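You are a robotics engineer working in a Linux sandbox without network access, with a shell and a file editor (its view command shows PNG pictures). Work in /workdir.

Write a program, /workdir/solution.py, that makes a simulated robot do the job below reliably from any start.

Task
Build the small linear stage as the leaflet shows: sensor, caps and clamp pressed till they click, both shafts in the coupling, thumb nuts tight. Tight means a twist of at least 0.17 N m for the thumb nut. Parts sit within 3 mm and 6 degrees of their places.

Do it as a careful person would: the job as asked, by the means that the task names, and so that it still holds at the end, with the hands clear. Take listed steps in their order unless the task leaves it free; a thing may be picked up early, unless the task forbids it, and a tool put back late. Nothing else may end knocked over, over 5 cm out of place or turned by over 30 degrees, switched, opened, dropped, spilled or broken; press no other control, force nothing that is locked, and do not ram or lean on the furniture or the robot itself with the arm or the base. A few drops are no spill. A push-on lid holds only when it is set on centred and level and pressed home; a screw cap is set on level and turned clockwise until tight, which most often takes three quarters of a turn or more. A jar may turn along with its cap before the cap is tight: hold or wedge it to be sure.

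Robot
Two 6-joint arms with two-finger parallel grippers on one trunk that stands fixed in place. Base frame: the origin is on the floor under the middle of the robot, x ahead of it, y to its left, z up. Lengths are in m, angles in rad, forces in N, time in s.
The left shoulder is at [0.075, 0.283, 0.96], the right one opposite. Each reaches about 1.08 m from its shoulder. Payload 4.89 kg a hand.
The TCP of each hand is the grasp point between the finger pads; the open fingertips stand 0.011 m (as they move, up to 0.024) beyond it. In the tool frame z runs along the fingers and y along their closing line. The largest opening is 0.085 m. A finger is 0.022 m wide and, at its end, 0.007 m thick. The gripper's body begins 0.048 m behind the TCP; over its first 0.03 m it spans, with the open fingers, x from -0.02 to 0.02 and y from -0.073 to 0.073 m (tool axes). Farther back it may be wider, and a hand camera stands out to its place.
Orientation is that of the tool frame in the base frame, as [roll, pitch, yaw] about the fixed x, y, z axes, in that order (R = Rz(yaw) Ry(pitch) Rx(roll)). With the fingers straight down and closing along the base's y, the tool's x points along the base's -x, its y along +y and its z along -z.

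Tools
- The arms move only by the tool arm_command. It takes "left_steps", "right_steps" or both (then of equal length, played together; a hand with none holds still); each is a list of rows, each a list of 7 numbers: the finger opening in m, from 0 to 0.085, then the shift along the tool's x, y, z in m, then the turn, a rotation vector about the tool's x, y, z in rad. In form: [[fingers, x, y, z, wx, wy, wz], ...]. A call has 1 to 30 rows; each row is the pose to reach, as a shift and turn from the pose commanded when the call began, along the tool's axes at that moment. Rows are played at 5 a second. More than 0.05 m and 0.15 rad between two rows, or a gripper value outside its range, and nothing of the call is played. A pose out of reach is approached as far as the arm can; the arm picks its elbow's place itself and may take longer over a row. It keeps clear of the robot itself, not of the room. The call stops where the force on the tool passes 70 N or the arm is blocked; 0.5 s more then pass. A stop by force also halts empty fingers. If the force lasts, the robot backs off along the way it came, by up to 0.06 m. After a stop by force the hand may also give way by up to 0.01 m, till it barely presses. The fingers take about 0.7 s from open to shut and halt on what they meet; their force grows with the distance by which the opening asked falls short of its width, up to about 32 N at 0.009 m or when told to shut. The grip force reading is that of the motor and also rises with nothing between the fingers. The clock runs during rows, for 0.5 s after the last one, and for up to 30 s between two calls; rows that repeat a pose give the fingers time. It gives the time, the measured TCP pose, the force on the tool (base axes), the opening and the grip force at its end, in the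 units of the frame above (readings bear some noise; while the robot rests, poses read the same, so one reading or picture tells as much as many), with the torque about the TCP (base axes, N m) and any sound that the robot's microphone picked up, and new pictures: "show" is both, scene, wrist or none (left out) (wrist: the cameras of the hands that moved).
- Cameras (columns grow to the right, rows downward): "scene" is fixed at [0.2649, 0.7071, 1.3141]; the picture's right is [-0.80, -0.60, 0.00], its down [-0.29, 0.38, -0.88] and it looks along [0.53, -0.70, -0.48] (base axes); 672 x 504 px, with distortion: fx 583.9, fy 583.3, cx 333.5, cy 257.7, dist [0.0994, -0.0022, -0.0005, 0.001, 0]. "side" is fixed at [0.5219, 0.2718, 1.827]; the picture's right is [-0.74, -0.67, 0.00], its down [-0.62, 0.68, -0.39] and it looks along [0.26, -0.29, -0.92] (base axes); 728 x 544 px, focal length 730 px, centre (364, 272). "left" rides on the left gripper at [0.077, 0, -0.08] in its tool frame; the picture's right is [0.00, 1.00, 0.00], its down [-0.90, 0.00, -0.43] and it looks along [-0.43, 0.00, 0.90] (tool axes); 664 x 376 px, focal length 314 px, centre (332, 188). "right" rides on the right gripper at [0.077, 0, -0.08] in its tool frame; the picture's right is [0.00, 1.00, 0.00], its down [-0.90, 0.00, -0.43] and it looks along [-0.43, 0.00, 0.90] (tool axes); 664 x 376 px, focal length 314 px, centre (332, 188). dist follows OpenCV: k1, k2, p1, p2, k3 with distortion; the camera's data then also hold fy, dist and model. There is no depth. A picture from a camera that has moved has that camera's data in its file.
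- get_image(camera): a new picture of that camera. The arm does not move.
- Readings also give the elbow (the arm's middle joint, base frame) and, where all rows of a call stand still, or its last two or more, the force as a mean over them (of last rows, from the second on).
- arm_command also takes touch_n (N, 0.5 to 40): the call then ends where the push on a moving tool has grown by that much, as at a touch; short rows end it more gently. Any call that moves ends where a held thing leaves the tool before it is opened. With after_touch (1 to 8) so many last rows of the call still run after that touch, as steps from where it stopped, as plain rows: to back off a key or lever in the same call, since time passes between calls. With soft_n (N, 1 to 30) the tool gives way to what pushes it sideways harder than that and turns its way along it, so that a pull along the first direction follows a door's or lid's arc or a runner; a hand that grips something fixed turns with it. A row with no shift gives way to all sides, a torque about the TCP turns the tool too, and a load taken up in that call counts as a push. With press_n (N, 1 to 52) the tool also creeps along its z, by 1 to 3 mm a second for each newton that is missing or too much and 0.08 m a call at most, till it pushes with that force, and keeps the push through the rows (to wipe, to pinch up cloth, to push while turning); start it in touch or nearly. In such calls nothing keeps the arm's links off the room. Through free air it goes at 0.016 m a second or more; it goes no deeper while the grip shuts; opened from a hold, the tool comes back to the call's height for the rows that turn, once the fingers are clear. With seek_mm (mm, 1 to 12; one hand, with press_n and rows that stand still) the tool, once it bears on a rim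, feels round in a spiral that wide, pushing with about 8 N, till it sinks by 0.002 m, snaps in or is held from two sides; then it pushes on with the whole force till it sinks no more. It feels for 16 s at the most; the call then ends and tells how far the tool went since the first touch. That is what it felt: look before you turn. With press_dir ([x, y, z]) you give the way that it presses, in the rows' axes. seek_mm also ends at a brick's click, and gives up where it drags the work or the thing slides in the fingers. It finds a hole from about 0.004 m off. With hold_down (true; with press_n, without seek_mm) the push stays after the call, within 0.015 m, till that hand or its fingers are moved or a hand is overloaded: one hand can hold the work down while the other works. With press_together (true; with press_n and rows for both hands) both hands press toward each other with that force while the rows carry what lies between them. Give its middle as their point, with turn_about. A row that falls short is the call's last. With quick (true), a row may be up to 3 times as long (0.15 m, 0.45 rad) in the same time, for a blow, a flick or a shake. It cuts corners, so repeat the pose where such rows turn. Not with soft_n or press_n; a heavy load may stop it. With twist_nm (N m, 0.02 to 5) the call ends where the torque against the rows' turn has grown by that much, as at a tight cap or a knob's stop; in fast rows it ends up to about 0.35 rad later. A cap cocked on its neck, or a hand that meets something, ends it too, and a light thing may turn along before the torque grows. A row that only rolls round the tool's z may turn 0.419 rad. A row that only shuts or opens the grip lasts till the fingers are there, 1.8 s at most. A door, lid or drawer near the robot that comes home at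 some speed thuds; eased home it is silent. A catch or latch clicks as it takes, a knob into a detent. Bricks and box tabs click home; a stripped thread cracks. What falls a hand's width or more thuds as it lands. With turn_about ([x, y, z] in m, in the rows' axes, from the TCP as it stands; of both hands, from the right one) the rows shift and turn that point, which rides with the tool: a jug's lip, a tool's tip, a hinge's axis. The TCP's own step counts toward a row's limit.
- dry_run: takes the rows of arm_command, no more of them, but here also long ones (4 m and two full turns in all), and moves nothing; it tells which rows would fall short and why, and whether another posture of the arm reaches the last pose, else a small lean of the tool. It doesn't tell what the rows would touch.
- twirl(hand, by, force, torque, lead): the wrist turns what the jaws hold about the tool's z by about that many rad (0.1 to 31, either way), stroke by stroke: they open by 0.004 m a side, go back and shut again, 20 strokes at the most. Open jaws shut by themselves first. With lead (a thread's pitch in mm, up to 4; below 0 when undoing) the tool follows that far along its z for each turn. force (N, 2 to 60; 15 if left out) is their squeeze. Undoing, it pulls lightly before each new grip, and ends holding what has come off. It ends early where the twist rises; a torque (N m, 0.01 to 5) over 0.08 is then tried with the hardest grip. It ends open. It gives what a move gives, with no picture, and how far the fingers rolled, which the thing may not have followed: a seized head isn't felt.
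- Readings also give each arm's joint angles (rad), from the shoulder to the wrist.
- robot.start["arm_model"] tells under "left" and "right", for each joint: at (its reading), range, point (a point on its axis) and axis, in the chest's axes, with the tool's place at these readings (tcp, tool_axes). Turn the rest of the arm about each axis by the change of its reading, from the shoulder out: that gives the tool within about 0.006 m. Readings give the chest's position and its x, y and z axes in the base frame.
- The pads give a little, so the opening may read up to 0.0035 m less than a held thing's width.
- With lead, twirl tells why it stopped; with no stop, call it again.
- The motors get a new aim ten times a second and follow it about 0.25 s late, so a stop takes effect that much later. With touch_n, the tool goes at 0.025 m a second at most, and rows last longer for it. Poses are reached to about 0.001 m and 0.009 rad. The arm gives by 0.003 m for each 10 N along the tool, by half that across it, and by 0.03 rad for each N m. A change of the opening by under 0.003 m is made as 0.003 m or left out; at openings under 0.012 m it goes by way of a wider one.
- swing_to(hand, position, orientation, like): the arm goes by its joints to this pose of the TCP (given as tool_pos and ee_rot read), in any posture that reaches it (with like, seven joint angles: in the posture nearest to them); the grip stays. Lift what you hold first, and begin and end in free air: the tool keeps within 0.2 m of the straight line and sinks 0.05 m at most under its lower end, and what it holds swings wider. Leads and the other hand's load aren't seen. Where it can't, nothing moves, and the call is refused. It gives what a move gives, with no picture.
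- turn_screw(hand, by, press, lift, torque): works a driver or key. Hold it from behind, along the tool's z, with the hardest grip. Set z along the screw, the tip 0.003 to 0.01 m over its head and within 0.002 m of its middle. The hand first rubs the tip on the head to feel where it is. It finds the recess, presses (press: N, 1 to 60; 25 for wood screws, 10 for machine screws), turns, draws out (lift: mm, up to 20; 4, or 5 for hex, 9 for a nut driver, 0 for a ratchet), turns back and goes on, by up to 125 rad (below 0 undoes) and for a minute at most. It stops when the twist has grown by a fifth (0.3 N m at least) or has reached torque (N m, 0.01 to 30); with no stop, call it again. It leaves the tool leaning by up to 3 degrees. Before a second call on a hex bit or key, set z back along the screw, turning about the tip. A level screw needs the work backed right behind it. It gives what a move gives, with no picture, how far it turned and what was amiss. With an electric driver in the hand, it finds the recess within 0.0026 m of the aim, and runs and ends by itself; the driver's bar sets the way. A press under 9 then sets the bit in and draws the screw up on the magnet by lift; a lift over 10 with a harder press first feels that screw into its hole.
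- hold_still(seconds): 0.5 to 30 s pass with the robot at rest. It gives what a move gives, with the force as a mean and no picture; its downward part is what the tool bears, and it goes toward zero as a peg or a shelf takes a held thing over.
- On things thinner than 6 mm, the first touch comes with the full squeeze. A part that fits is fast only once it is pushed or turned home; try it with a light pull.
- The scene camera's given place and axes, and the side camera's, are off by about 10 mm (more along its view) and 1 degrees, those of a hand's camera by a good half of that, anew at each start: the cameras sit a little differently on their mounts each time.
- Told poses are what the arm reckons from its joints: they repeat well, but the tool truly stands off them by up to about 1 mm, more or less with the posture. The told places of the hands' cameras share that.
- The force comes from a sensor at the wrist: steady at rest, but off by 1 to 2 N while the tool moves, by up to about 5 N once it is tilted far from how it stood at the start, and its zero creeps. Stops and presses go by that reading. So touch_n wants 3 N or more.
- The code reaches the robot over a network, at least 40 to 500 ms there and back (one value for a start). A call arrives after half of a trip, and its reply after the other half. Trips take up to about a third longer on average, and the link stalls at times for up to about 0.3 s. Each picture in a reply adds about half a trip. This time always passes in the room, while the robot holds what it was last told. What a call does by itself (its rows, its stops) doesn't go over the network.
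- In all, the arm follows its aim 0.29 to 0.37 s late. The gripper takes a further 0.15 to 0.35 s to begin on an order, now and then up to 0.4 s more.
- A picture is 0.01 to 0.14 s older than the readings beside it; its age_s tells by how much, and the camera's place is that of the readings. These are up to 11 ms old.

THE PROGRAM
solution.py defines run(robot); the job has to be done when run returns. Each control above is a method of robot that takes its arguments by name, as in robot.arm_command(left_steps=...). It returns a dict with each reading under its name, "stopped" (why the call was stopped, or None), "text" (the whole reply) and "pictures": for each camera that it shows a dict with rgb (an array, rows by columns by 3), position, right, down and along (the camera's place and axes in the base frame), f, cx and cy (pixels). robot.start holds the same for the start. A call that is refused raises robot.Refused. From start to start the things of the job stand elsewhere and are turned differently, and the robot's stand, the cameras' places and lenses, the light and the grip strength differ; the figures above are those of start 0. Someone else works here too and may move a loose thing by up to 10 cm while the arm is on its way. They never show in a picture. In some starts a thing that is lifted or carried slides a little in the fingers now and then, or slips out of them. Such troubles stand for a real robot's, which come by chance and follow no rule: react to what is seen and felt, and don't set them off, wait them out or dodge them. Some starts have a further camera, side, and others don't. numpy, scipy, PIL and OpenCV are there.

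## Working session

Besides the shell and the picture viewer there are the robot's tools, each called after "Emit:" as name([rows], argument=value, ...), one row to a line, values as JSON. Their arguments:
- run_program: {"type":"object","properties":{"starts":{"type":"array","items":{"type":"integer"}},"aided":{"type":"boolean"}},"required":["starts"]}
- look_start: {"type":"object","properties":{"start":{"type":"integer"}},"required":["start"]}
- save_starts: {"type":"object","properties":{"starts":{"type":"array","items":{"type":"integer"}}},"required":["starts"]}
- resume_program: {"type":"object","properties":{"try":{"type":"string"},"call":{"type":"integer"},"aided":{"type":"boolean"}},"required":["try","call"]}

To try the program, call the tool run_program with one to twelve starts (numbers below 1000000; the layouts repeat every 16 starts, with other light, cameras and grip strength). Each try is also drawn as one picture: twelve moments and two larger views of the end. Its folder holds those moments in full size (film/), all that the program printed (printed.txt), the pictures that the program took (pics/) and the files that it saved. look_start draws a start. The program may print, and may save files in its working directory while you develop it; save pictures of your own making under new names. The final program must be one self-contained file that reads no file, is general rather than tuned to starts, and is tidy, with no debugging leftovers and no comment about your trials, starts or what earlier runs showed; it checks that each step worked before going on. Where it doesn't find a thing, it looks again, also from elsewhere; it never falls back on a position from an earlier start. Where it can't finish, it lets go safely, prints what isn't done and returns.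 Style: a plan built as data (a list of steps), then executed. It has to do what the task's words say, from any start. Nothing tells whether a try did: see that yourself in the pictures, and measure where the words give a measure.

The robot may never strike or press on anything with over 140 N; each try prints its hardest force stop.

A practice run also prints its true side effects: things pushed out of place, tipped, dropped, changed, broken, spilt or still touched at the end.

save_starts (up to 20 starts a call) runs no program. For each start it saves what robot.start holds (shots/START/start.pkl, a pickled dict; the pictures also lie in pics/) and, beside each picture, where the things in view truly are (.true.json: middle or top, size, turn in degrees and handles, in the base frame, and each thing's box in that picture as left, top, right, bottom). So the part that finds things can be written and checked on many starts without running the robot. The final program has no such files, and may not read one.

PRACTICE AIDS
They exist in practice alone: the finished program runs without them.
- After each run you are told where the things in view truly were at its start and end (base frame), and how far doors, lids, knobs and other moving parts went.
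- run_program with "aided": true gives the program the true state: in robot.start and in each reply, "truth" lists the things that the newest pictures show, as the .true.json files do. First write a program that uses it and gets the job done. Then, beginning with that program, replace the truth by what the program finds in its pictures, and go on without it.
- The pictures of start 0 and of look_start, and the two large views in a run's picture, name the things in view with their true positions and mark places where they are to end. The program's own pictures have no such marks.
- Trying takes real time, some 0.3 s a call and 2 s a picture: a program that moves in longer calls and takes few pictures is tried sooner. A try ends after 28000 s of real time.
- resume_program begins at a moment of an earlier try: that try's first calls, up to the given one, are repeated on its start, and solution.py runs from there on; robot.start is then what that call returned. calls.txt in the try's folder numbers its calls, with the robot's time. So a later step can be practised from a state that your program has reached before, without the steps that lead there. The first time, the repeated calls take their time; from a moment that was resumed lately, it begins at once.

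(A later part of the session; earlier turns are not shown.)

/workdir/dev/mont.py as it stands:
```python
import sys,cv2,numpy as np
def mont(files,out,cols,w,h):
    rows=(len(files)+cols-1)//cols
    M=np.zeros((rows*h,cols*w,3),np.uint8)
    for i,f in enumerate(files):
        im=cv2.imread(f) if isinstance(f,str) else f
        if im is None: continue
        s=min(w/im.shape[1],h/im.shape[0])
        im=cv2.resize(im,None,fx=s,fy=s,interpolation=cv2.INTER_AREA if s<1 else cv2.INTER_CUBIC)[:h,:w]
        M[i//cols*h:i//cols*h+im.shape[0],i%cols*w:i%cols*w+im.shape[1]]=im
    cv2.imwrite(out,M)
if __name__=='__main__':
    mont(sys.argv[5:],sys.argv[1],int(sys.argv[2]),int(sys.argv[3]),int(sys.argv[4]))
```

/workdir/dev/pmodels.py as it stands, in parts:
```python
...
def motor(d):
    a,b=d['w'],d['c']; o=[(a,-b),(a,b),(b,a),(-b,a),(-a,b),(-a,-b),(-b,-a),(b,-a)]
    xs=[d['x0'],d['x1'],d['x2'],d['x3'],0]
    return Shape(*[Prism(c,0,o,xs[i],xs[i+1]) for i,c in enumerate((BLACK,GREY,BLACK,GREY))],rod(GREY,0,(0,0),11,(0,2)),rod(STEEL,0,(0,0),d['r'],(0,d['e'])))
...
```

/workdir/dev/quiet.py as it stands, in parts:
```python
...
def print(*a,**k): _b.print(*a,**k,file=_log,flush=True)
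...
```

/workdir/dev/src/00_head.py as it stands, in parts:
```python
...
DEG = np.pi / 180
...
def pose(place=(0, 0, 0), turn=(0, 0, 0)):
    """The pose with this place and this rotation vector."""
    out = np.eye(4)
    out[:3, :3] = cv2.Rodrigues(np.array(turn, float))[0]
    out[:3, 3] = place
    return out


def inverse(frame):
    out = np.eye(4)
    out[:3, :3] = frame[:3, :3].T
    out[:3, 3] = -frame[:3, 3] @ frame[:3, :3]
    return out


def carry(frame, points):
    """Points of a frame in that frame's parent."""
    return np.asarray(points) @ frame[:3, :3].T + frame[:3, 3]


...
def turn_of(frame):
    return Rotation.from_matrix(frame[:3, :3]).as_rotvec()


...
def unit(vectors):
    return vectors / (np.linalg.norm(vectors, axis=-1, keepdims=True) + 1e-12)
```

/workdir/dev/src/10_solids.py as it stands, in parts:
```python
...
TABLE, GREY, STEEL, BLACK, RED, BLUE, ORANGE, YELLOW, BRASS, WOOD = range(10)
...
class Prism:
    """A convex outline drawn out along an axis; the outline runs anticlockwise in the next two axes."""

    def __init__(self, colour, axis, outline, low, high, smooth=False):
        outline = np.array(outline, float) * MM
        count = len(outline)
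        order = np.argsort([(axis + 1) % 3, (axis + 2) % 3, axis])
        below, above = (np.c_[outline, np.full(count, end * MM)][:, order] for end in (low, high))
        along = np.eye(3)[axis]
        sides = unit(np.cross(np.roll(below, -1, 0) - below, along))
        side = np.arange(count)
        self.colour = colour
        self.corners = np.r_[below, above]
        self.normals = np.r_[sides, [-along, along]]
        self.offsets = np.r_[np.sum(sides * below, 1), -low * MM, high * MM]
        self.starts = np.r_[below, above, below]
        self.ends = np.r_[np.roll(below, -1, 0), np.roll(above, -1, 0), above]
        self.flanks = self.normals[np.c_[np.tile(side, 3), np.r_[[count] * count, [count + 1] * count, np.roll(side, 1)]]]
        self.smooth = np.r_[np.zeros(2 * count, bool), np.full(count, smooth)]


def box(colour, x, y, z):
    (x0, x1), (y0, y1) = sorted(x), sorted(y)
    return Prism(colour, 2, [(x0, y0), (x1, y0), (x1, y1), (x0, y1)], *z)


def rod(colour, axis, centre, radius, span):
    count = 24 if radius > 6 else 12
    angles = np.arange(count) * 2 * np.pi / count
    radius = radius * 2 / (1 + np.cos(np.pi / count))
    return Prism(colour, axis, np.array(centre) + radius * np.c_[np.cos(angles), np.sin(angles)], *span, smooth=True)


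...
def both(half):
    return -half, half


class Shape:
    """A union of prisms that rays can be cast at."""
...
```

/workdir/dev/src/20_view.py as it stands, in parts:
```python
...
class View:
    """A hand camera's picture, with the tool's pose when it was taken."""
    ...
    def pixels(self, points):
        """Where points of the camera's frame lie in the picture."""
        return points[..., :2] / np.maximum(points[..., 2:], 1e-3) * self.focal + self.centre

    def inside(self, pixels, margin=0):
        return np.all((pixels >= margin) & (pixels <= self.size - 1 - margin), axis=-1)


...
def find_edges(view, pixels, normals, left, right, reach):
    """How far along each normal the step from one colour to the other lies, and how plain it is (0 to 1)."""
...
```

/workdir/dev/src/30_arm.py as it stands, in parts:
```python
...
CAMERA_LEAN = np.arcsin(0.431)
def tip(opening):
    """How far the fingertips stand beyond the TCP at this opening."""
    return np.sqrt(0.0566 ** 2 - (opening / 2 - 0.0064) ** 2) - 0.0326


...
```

```bash
cd /workdir
python3 - <<'E'
s=open('dev/src/10_solids.py').read()
s=s.replace("low, high, smooth=False):","low, high):").replace("self.smooth = np.r_[np.zeros(2 * count, bool), np.full(count, smooth)]","self.smooth = np.sum(self.flanks[:, 0] * self.flanks[:, 1], 1) > 0.6").replace(", *span, smooth=True)",", *span)")
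open('dev/src/10_solids.py','w').write(s)
E
cat > dev/src/15_models.py <<'E'
# ---------------------------------------------------------------- the parts' shapes

SIDES = (-1, 1)
BLOCKS_X, POSTS_X, SOCKET = (-37, 159), -111, (121, -27)


def bed_shape():
    """The bed, about the middle of its underside, with x pointing away from the motor."""
    prisms = [box(GREY, both(171), both(37.8), (0, 19.8)), box(GREY, (-25, 147), both(6), (19, 28)),
              box(BLACK, (-170.5, -82), both(18), (19, 24.7))]
    x, y = SOCKET
    for s in SIDES:
        prisms += [box(BLACK, both(171.1), (s * 16.7, s * 21.4), (15, 20)),
                   box(BLACK, (POSTS_X - 7, POSTS_X + 7), (s * 21.5, s * 30), (19, 67)),
                   rod(STEEL, 2, (POSTS_X, s * 26.25), 2.4, (67, 75.6)),
                   box(BLACK, (x + s * 7.5, x + s * 10.5), (y - 9.5, y + 9.5), (19, 28)),
                   box(BLACK, (x - 10.5, x + 10.5), (y + s * 6.5, y + s * 9.5), (19, 28))]
    for x in BLOCKS_X:
        prisms.append(box(BLACK, (x - 8, x + 8), both(21), (19, 41.8)))
        for s in SIDES:
            prisms += [box(BLACK, (x - 8, x + 8), (s * 4.2, s * 21), (41, 50.4)),
                       rod(STEEL, 2, (x, s * 14), 2.4, (50, 59))]
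    return Shape(*prisms)


def carriage_shape():
    prisms = [box(RED, both(25), both(28), (7, 13.8))]
    for s in SIDES:
        prisms += [box(RED, both(25), (s * 6.5, s * 28), (0, 8)), box(RED, both(25), (s * 11.3, s * 28), (13, 37)),
                   rod(STEEL, 2, (s * 18, s * 20), 2.9, (37, 52.5))]
        prisms += [box(RED, (end * 12, end * 25), (s * 5.7, s * 12), (13, 36)) for end in SIDES]
    return Shape(*prisms)


def motor_shape():
    """The motor, about the middle of its body, with x along its shaft."""
    outline = [(21, -17), (21, 17), (17, 21), (-17, 21), (-21, 17), (-21, -17), (-17, -21), (17, -21)]
    bands = ((BLACK, -34, -18), (GREY, -18, -10), (BLACK, -10, 25), (GREY, 25, 34))
    return Shape(*[Prism(colour, 0, outline, *span) for colour, *span in bands], rod(STEEL, 0, (0, 0), 4, (34, 50)))


def bar_shape(colour, half_length, hole):
    return Shape(box(colour, both(8), both(half_length), both(8)),
                 *[rod(BLACK, 2, (0, s * hole), 2.8, both(8.05)) for s in SIDES])


BED = bed_shape()
CARRIAGE = carriage_shape()
MOTOR = motor_shape()
CAP = bar_shape(BLUE, 21, 14)
CLAMP = bar_shape(ORANGE, 30, 26.25)
SENSOR = Shape(box(YELLOW, both(7), both(6), both(15)), rod(BLACK, 2, (0, 0), 3.5, (14, 15.05)))
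SCREW = Shape(box(BRASS, both(9.9), both(10.8), both(10.8)), rod(STEEL, 0, (0, 0), 4.8, (-82.5, 96.5)),
              rod(STEEL, 0, (0, 0), 4, (-119, 113)))
COUPLING = Shape(rod(BRASS, 0, (0, 0), 10.7, both(14.8)), rod(BLACK, 0, (0, 0), 4.3, both(14.85)))
PLATE = Shape(box(BLACK, both(45), both(29), both(5)))
NUT = Shape(rod(BRASS, 2, (0, 0), 11, (-3, 8.7)), rod(BRASS, 2, (0, 0), 7, (-9, 0)),
            rod(BLACK, 2, (0, 0), 3.25, (-9.05, 8.75)))


E
cat > dev/data.py <<'E'
import pickle,glob,sys,time
for f in sorted(glob.glob('dev/src/*.py')): exec(compile(open(f).read(),f,'exec'))
np.set_printoptions(suppress=True,linewidth=220,precision=2)
sys.path.insert(0,'dev')
from mont import mont
class FH:
    def __init__(s,n):
        s.name=n; s.told_mount=pose((0.077, 0, -0.08), -CAMERA_LEAN * Y) @ pose(turn=90 * DEG * Z); s.mount=s.told_mount.copy()
def load(st):
    d=pickle.load(open(glob.glob(f'runs/00[45]_start{st}/shots.pkl')[0],'rb'))
    H={n:FH(n) for n in('left','right')}; V=[]
    for s in d['shots']:
        p=dict(s['pic']); p['rgb']=cv2.imdecode(p['rgb'],1)
        v=View(H[s['hand']],p,s['tool'],s['opening']); v.tag=s['tag']; v.truth=s['truth']; V.append(v)
    return H,V,d['T']
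def true_pose(t):
    n=t['name']; T=pose(t['centre'],t['yaw']*DEG*Z)
    off={'stage bed':(0,0,-.038),'small carriage':(0,0,-.027),'lead screw':(.003,0,0),'stepper motor':(-.008,0,0)}.get(n,(0,0,0))
    if n=='shaft coupling': T=T@pose((0,0,-.0005),82*DEG*Z)
    return T@pose(off)
TSHAPE={'stage bed':BED,'small carriage':CARRIAGE,'lead screw':SCREW,'stepper motor':MOTOR,'shaft coupling':COUPLING,'stage plate':PLATE,'limit sensor':SENSOR,'bearing cap':CAP,'motor clamp':CLAMP,'thumb nut':NUT}
def draw(v,items,sc=2):
    im=cv2.resize((255*(v.image[:,:,::-1].clip(0,255)/255)**.7).astype(np.uint8),None,fx=sc,fy=sc,interpolation=cv2.INTER_CUBIC)
    for S,T in items:
        M=inverse(v.camera)@T; P=S.outline(inverse(M)[:3,3],v.focal,3)[0]
        for p in v.pixels(carry(M,P)): cv2.circle(im,tuple(np.round((p+.5)*sc-.5).clip(-99,9999).astype(int)),1 if sc>2 else 0,(255,0,255),-1)
    return im
E
cat > dev/cal2.py <<'E'
exec(open('dev/data.py').read())
def pads(d):
    r=d['r']; a=np.array([0,30,60,90])*DEG
    o=[(d['z0'],-d['w'])]+[(d['z1']-r+r*np.sin(t),-d['w']+r-r*np.cos(t)) for t in a]+[(d['z1']-r+r*np.cos(t),d['w']-r+r*np.sin(t)) for t in a]+[(d['z0'],d['w'])]
    return Shape(*[Prism(c,1,o,*sorted((s*d[a],s*d[b]))) for s in SIDES for c,a,b in((BLACK,'y0','y1'),(GREY,'y1','y2'))])
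D=dict(r=4,z0=-26.5,z1=10.8,w=11,y0=42.7,y1=44,y2=49.5)
def rows(S,M,v,reach,Sd=(),mask=None):
    P,t,l,r=S.outline(inverse(M)[:3,3],v.focal,2); e,f=S.ident
    Pc=carry(M,P); px=v.pixels(Pc); ok=v.inside(px,5)&(Pc[:,2]>0.03)
    if mask: ok&=mask(px,P,l,r)
    P,t,l,r,e,f,Pc,px=[a[ok] for a in(P,t,l,r,e,f,Pc,px)]
    tp=unit(v.pixels(Pc+1e-4*t@M[:3,:3].T)-px); nr=np.c_[-tp[:,1],tp[:,0]]
    if len(Sd): l=r=np.zeros_like(l)
    off,w=find_edges(v,px,nr,l,r,reach)
    g=np.c_[nr,-(nr*Pc[:,:2]).sum(1)/Pc[:,2]]*v.focal/Pc[:,2:]; go=g@M[:3,:3]
    Jd=np.array([((s2.starts[e]+f[:,None]*(s2.ends[e]-s2.starts[e])-P)*go).sum(1)/1e-5 for s2 in Sd]).T
    return np.c_[go,np.cross(P,go)],-np.c_[g,np.cross(Pc,g)],Jd,off,w
def solve(J,b,w0,sig,cur,reach):
    x=np.zeros(len(sig))
    for sc in (reach,reach/2,reach/3,reach/4,reach/4):
        w=w0/(1+((b-J@x)/sc)**2); A=(J.T*w)@J+np.diag(sig**-2.); x=np.linalg.solve(A,(J.T*w)@b-cur/sig**2)
    return x
def fm(px,P,l,r): return ~((px[:,1]>225)&((px[:,0]<255-(px[:,1]-250)*.3)|(px[:,0]>410+(px[:,1]-250)*.3)))
if __name__=='__main__':
  out={}
  for st in range(16,32):
    H,V,T=load(st)
    for n,h in H.items():
        vs=[v for v in V if v.hand is h]
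        bodies={}
        for v in vs:
            v.b=[]
            for t in v.truth:
                if t['name'] in TSHAPE:
                    k=(t['name'],*np.round(np.array(t['centre'])/0.004)); bodies.setdefault(k,[TSHAPE[t['name']],true_pose(t),true_pose(t)]); v.b.append(k)
        keys=list(bodies)
        for reach in(14,12,9,7,5,3,2,2):
            Js=[];bs=[];ws=[]
            for v in vs:
                for k in v.b:
                    S,Tb,_=bodies[k]
                    try: Jo,Jm,_,b,w=rows(S,inverse(v.camera)@Tb,v,reach,mask=fm)
                    except Exception as e: continue
                    J=np.zeros((len(b),6+4*len(keys))); J[:,:6]=Jm; i=6+4*keys.index(k); J[:,i:i+4]=Jo[:,[0,1,2,5]]; Js.append(J);bs.append(b);ws.append(w*(0.2 if S is BED and reach>5 else 1))
            sig=np.r_[[.01]*6,np.tile([.0007,.0007,.0003,.006],len(keys))]
            cur=np.concatenate([np.zeros(6)]+[np.r_[(d:=inverse(bodies[k][2])@bodies[k][1])[:3,3],turn_of(d)[2]] for k in keys])
            x=solve(np.vstack(Js),np.concatenate(bs),np.concatenate(ws),sig,cur,reach)
            h.mount=h.mount@pose(x[:3],x[3:6])
            for i,k in enumerate(keys): bodies[k][1]=bodies[k][1]@pose(x[6+4*i:9+4*i],x[9+4*i]*Z)
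        dm=inverse(h.told_mount)@h.mount; out[st,n]=h.mount
        import copy
        v=copy.copy(vs[0]); v.image=np.median([u.image for u in vs],0).astype(np.float32)
        d=dict(D)
        for reach in(3,2,2):
            _,_,Jd,b,w=rows(pads(d),inverse(h.mount),v,reach,[pads({**d,k:d[k]+.01}) for k in d])
            x=solve(Jd,b,w,np.full(len(d),.001),0,reach)
            for k,xx in zip(list(d),x): d[k]+=xx*1000
        print(st,n[0],dm[:3,3]*1000,turn_of(dm)*1000,round(np.median(abs(np.concatenate(bs))),2),np.array(list(d.values())),flush=True)
  pickle.dump(out,open('dev/mounts.pkl','wb'))
E
time OMP_NUM_THREADS=1 python3 dev/cal2.py
```

```text
16 l [  2.55   0.57 -10.43] [17.76 -1.52  2.21] 0.34 [  4.75 -26.44  10.95  11.02  42.75  44.31  49.36]
16 r [-1.03 -0.23  3.25] [0.74 1.82 0.75] 0.35 [  5.67 -27.47  10.21  11.48  42.71  43.75  48.81]
17 l [-2.42  3.22 18.66] [1.71 7.86 3.57] 0.39 [  7.27 -26.86  11.15  11.53  43.    43.8   48.87]
17 r [ 2.84 -0.16 -1.25] [ 5.11  6.43 -7.72] 0.27 [  4.9  -26.84  10.6   10.99  42.61  44.15  49.2 ]
18 l [-1.2   0.28  8.27] [  1.83  -4.92 -12.03] 0.33 [  4.99 -26.47  11.08  11.    42.86  44.37  49.52]
18 r [-3.11  5.21 -4.26] [-1.28 -0.45  5.93] 0.37 [  4.87 -26.94  10.69  11.02  42.93  44.42  49.6 ]
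19 l [ 0.94  6.79 -5.88] [-7.48  4.11  1.88] 0.34 [  4.94 -26.64  10.65  10.93  42.55  44.06  49.14]
19 r [-0.76 -0.26 -0.15] [ 2.7   0.73 -9.79] 0.4 [  4.97 -25.93  11.65  11.    43.04  44.5   49.66]
20 l [-5.84 -3.8  -3.84] [-1.41  1.71 -0.39] 0.31 [  5.51 -26.57  11.17  11.51  42.83  44.11  49.27]
20 r [-5.07 -0.84 -5.39] [ 3.6  -4.49  0.17] 0.29 [  5.53 -27.14  10.6   11.31  42.77  44.13  49.23]
21 l [ 2.05 -1.59  8.66] [-3.67  0.16  0.65] 0.33 [  4.2  -26.05  11.08  10.56  42.65  44.49  49.6 ]
21 r [3.02 4.43 4.44] [ 5.63  6.55 10.34] 0.47 [  4.93 -27.05  10.3   10.94  42.7   44.11  49.37]
22 l [ 0.25  1.71 -7.81] [-9.26  7.83  5.56] 0.27 [  4.46 -26.38  10.56  11.    42.58  44.    49.  ]
22 r [-2.73  7.53  3.39] [ 8.01 -5.28  3.77] 0.49 [  6.82 -27.92  10.56  11.55  42.91  43.46  48.57]
23 l [-2.67 -1.11  0.79] [-0.8   4.74  5.15] 0.28 [  4.89 -26.19  11.49  11.04  42.98  44.55  49.65]
23 r [ 3.03 -1.71 -7.12] [-7.63  1.43  3.09] 0.32 [  8.36 -26.8   11.33  12.19  43.28  43.4   48.85]
24 l [-1.86  4.27 -3.63] [-0.63 -4.06  4.71] 0.3 [  5.07 -26.42  11.14  11.    42.81  44.36  49.44]
24 r [-0.36 -3.24 -5.61] [ 0.18  3.28 -4.24] 0.35 [  5.63 -26.69  11.19  11.28  42.94  44.28  49.23]
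25 l [ 1.92 -4.08  8.36] [-4.15  7.66 -1.17] 0.24 [  5.52 -27.09   9.66  12.38  42.66  42.66  48.8 ]
25 r [-6.93 -5.47  0.8 ] [-6.54  3.41 -2.34] 0.37 [  8.69 -28.23  11.22  12.71  42.98  42.99  47.98]
26 l [0.2  1.38 1.46] [2.16 4.44 3.37] 0.32 [  5.14 -26.51  11.09  11.02  42.86  44.33  49.42]
26 r [-9.24 -1.84 -6.72] [-1.64  6.96 -4.37] 0.31 [  4.36 -26.18  11.15  10.55  42.65  44.42  49.53]
27 l [ -1.09   9.78 -14.91] [-3.38 -5.63  6.77] 0.35 [  3.69 -29.21   7.67  11.86  42.23  42.23  47.15]
27 r [ 3.24 -0.96  0.13] [10.24  2.84  5.45] 0.4 [  4.51 -25.75   9.64  10.79  42.59  44.18  49.36]
28 l [ 2.35 -0.58  2.66] [ 0.74 -1.15  3.1 ] 0.33 [  5.4  -26.69  11.16  11.    43.    44.44  49.53]
28 r [-7.66 -1.64 -7.11] [ 6.55 -2.16  9.65] 0.37 [  4.42 -27.15  10.64  12.1   43.18  43.24  48.5 ]
29 l [ -3.19  -4.91 -12.01] [ 3.28  9.31 -0.63] 0.43 [  8.23 -27.03  12.34  12.46  43.18  43.19  48.32]
29 r [4.06 3.1  0.24] [ 2.    4.26 -5.9 ] 0.4 [  4.85 -27.3   10.    10.87  42.57  44.11  49.25]
30 l [ 2.25 -1.27 -2.61] [ 0.24  4.38 -7.41] 0.32 [  4.92 -26.13  11.31  11.1   42.76  44.26  49.33]
30 r [-2.5   2.75  9.31] [ 2.05 -2.48  3.45] 0.46 [  5.96 -26.31  10.39  11.23  43.27  44.38  49.54]
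31 l [ 3.77  2.37 -3.64] [-1.71 -3.6   3.55] 0.29 [  5.05 -26.23  11.14  11.12  42.56  44.    49.05]
31 r [  2.98   0.38 -12.72] [-11.9  -15.96   6.69] 0.26 [  8.57 -26.63  11.46  12.39  43.24  43.25  48.25]
real	1m42.578s
user	1m41.117s
sys	0m0.553s
```

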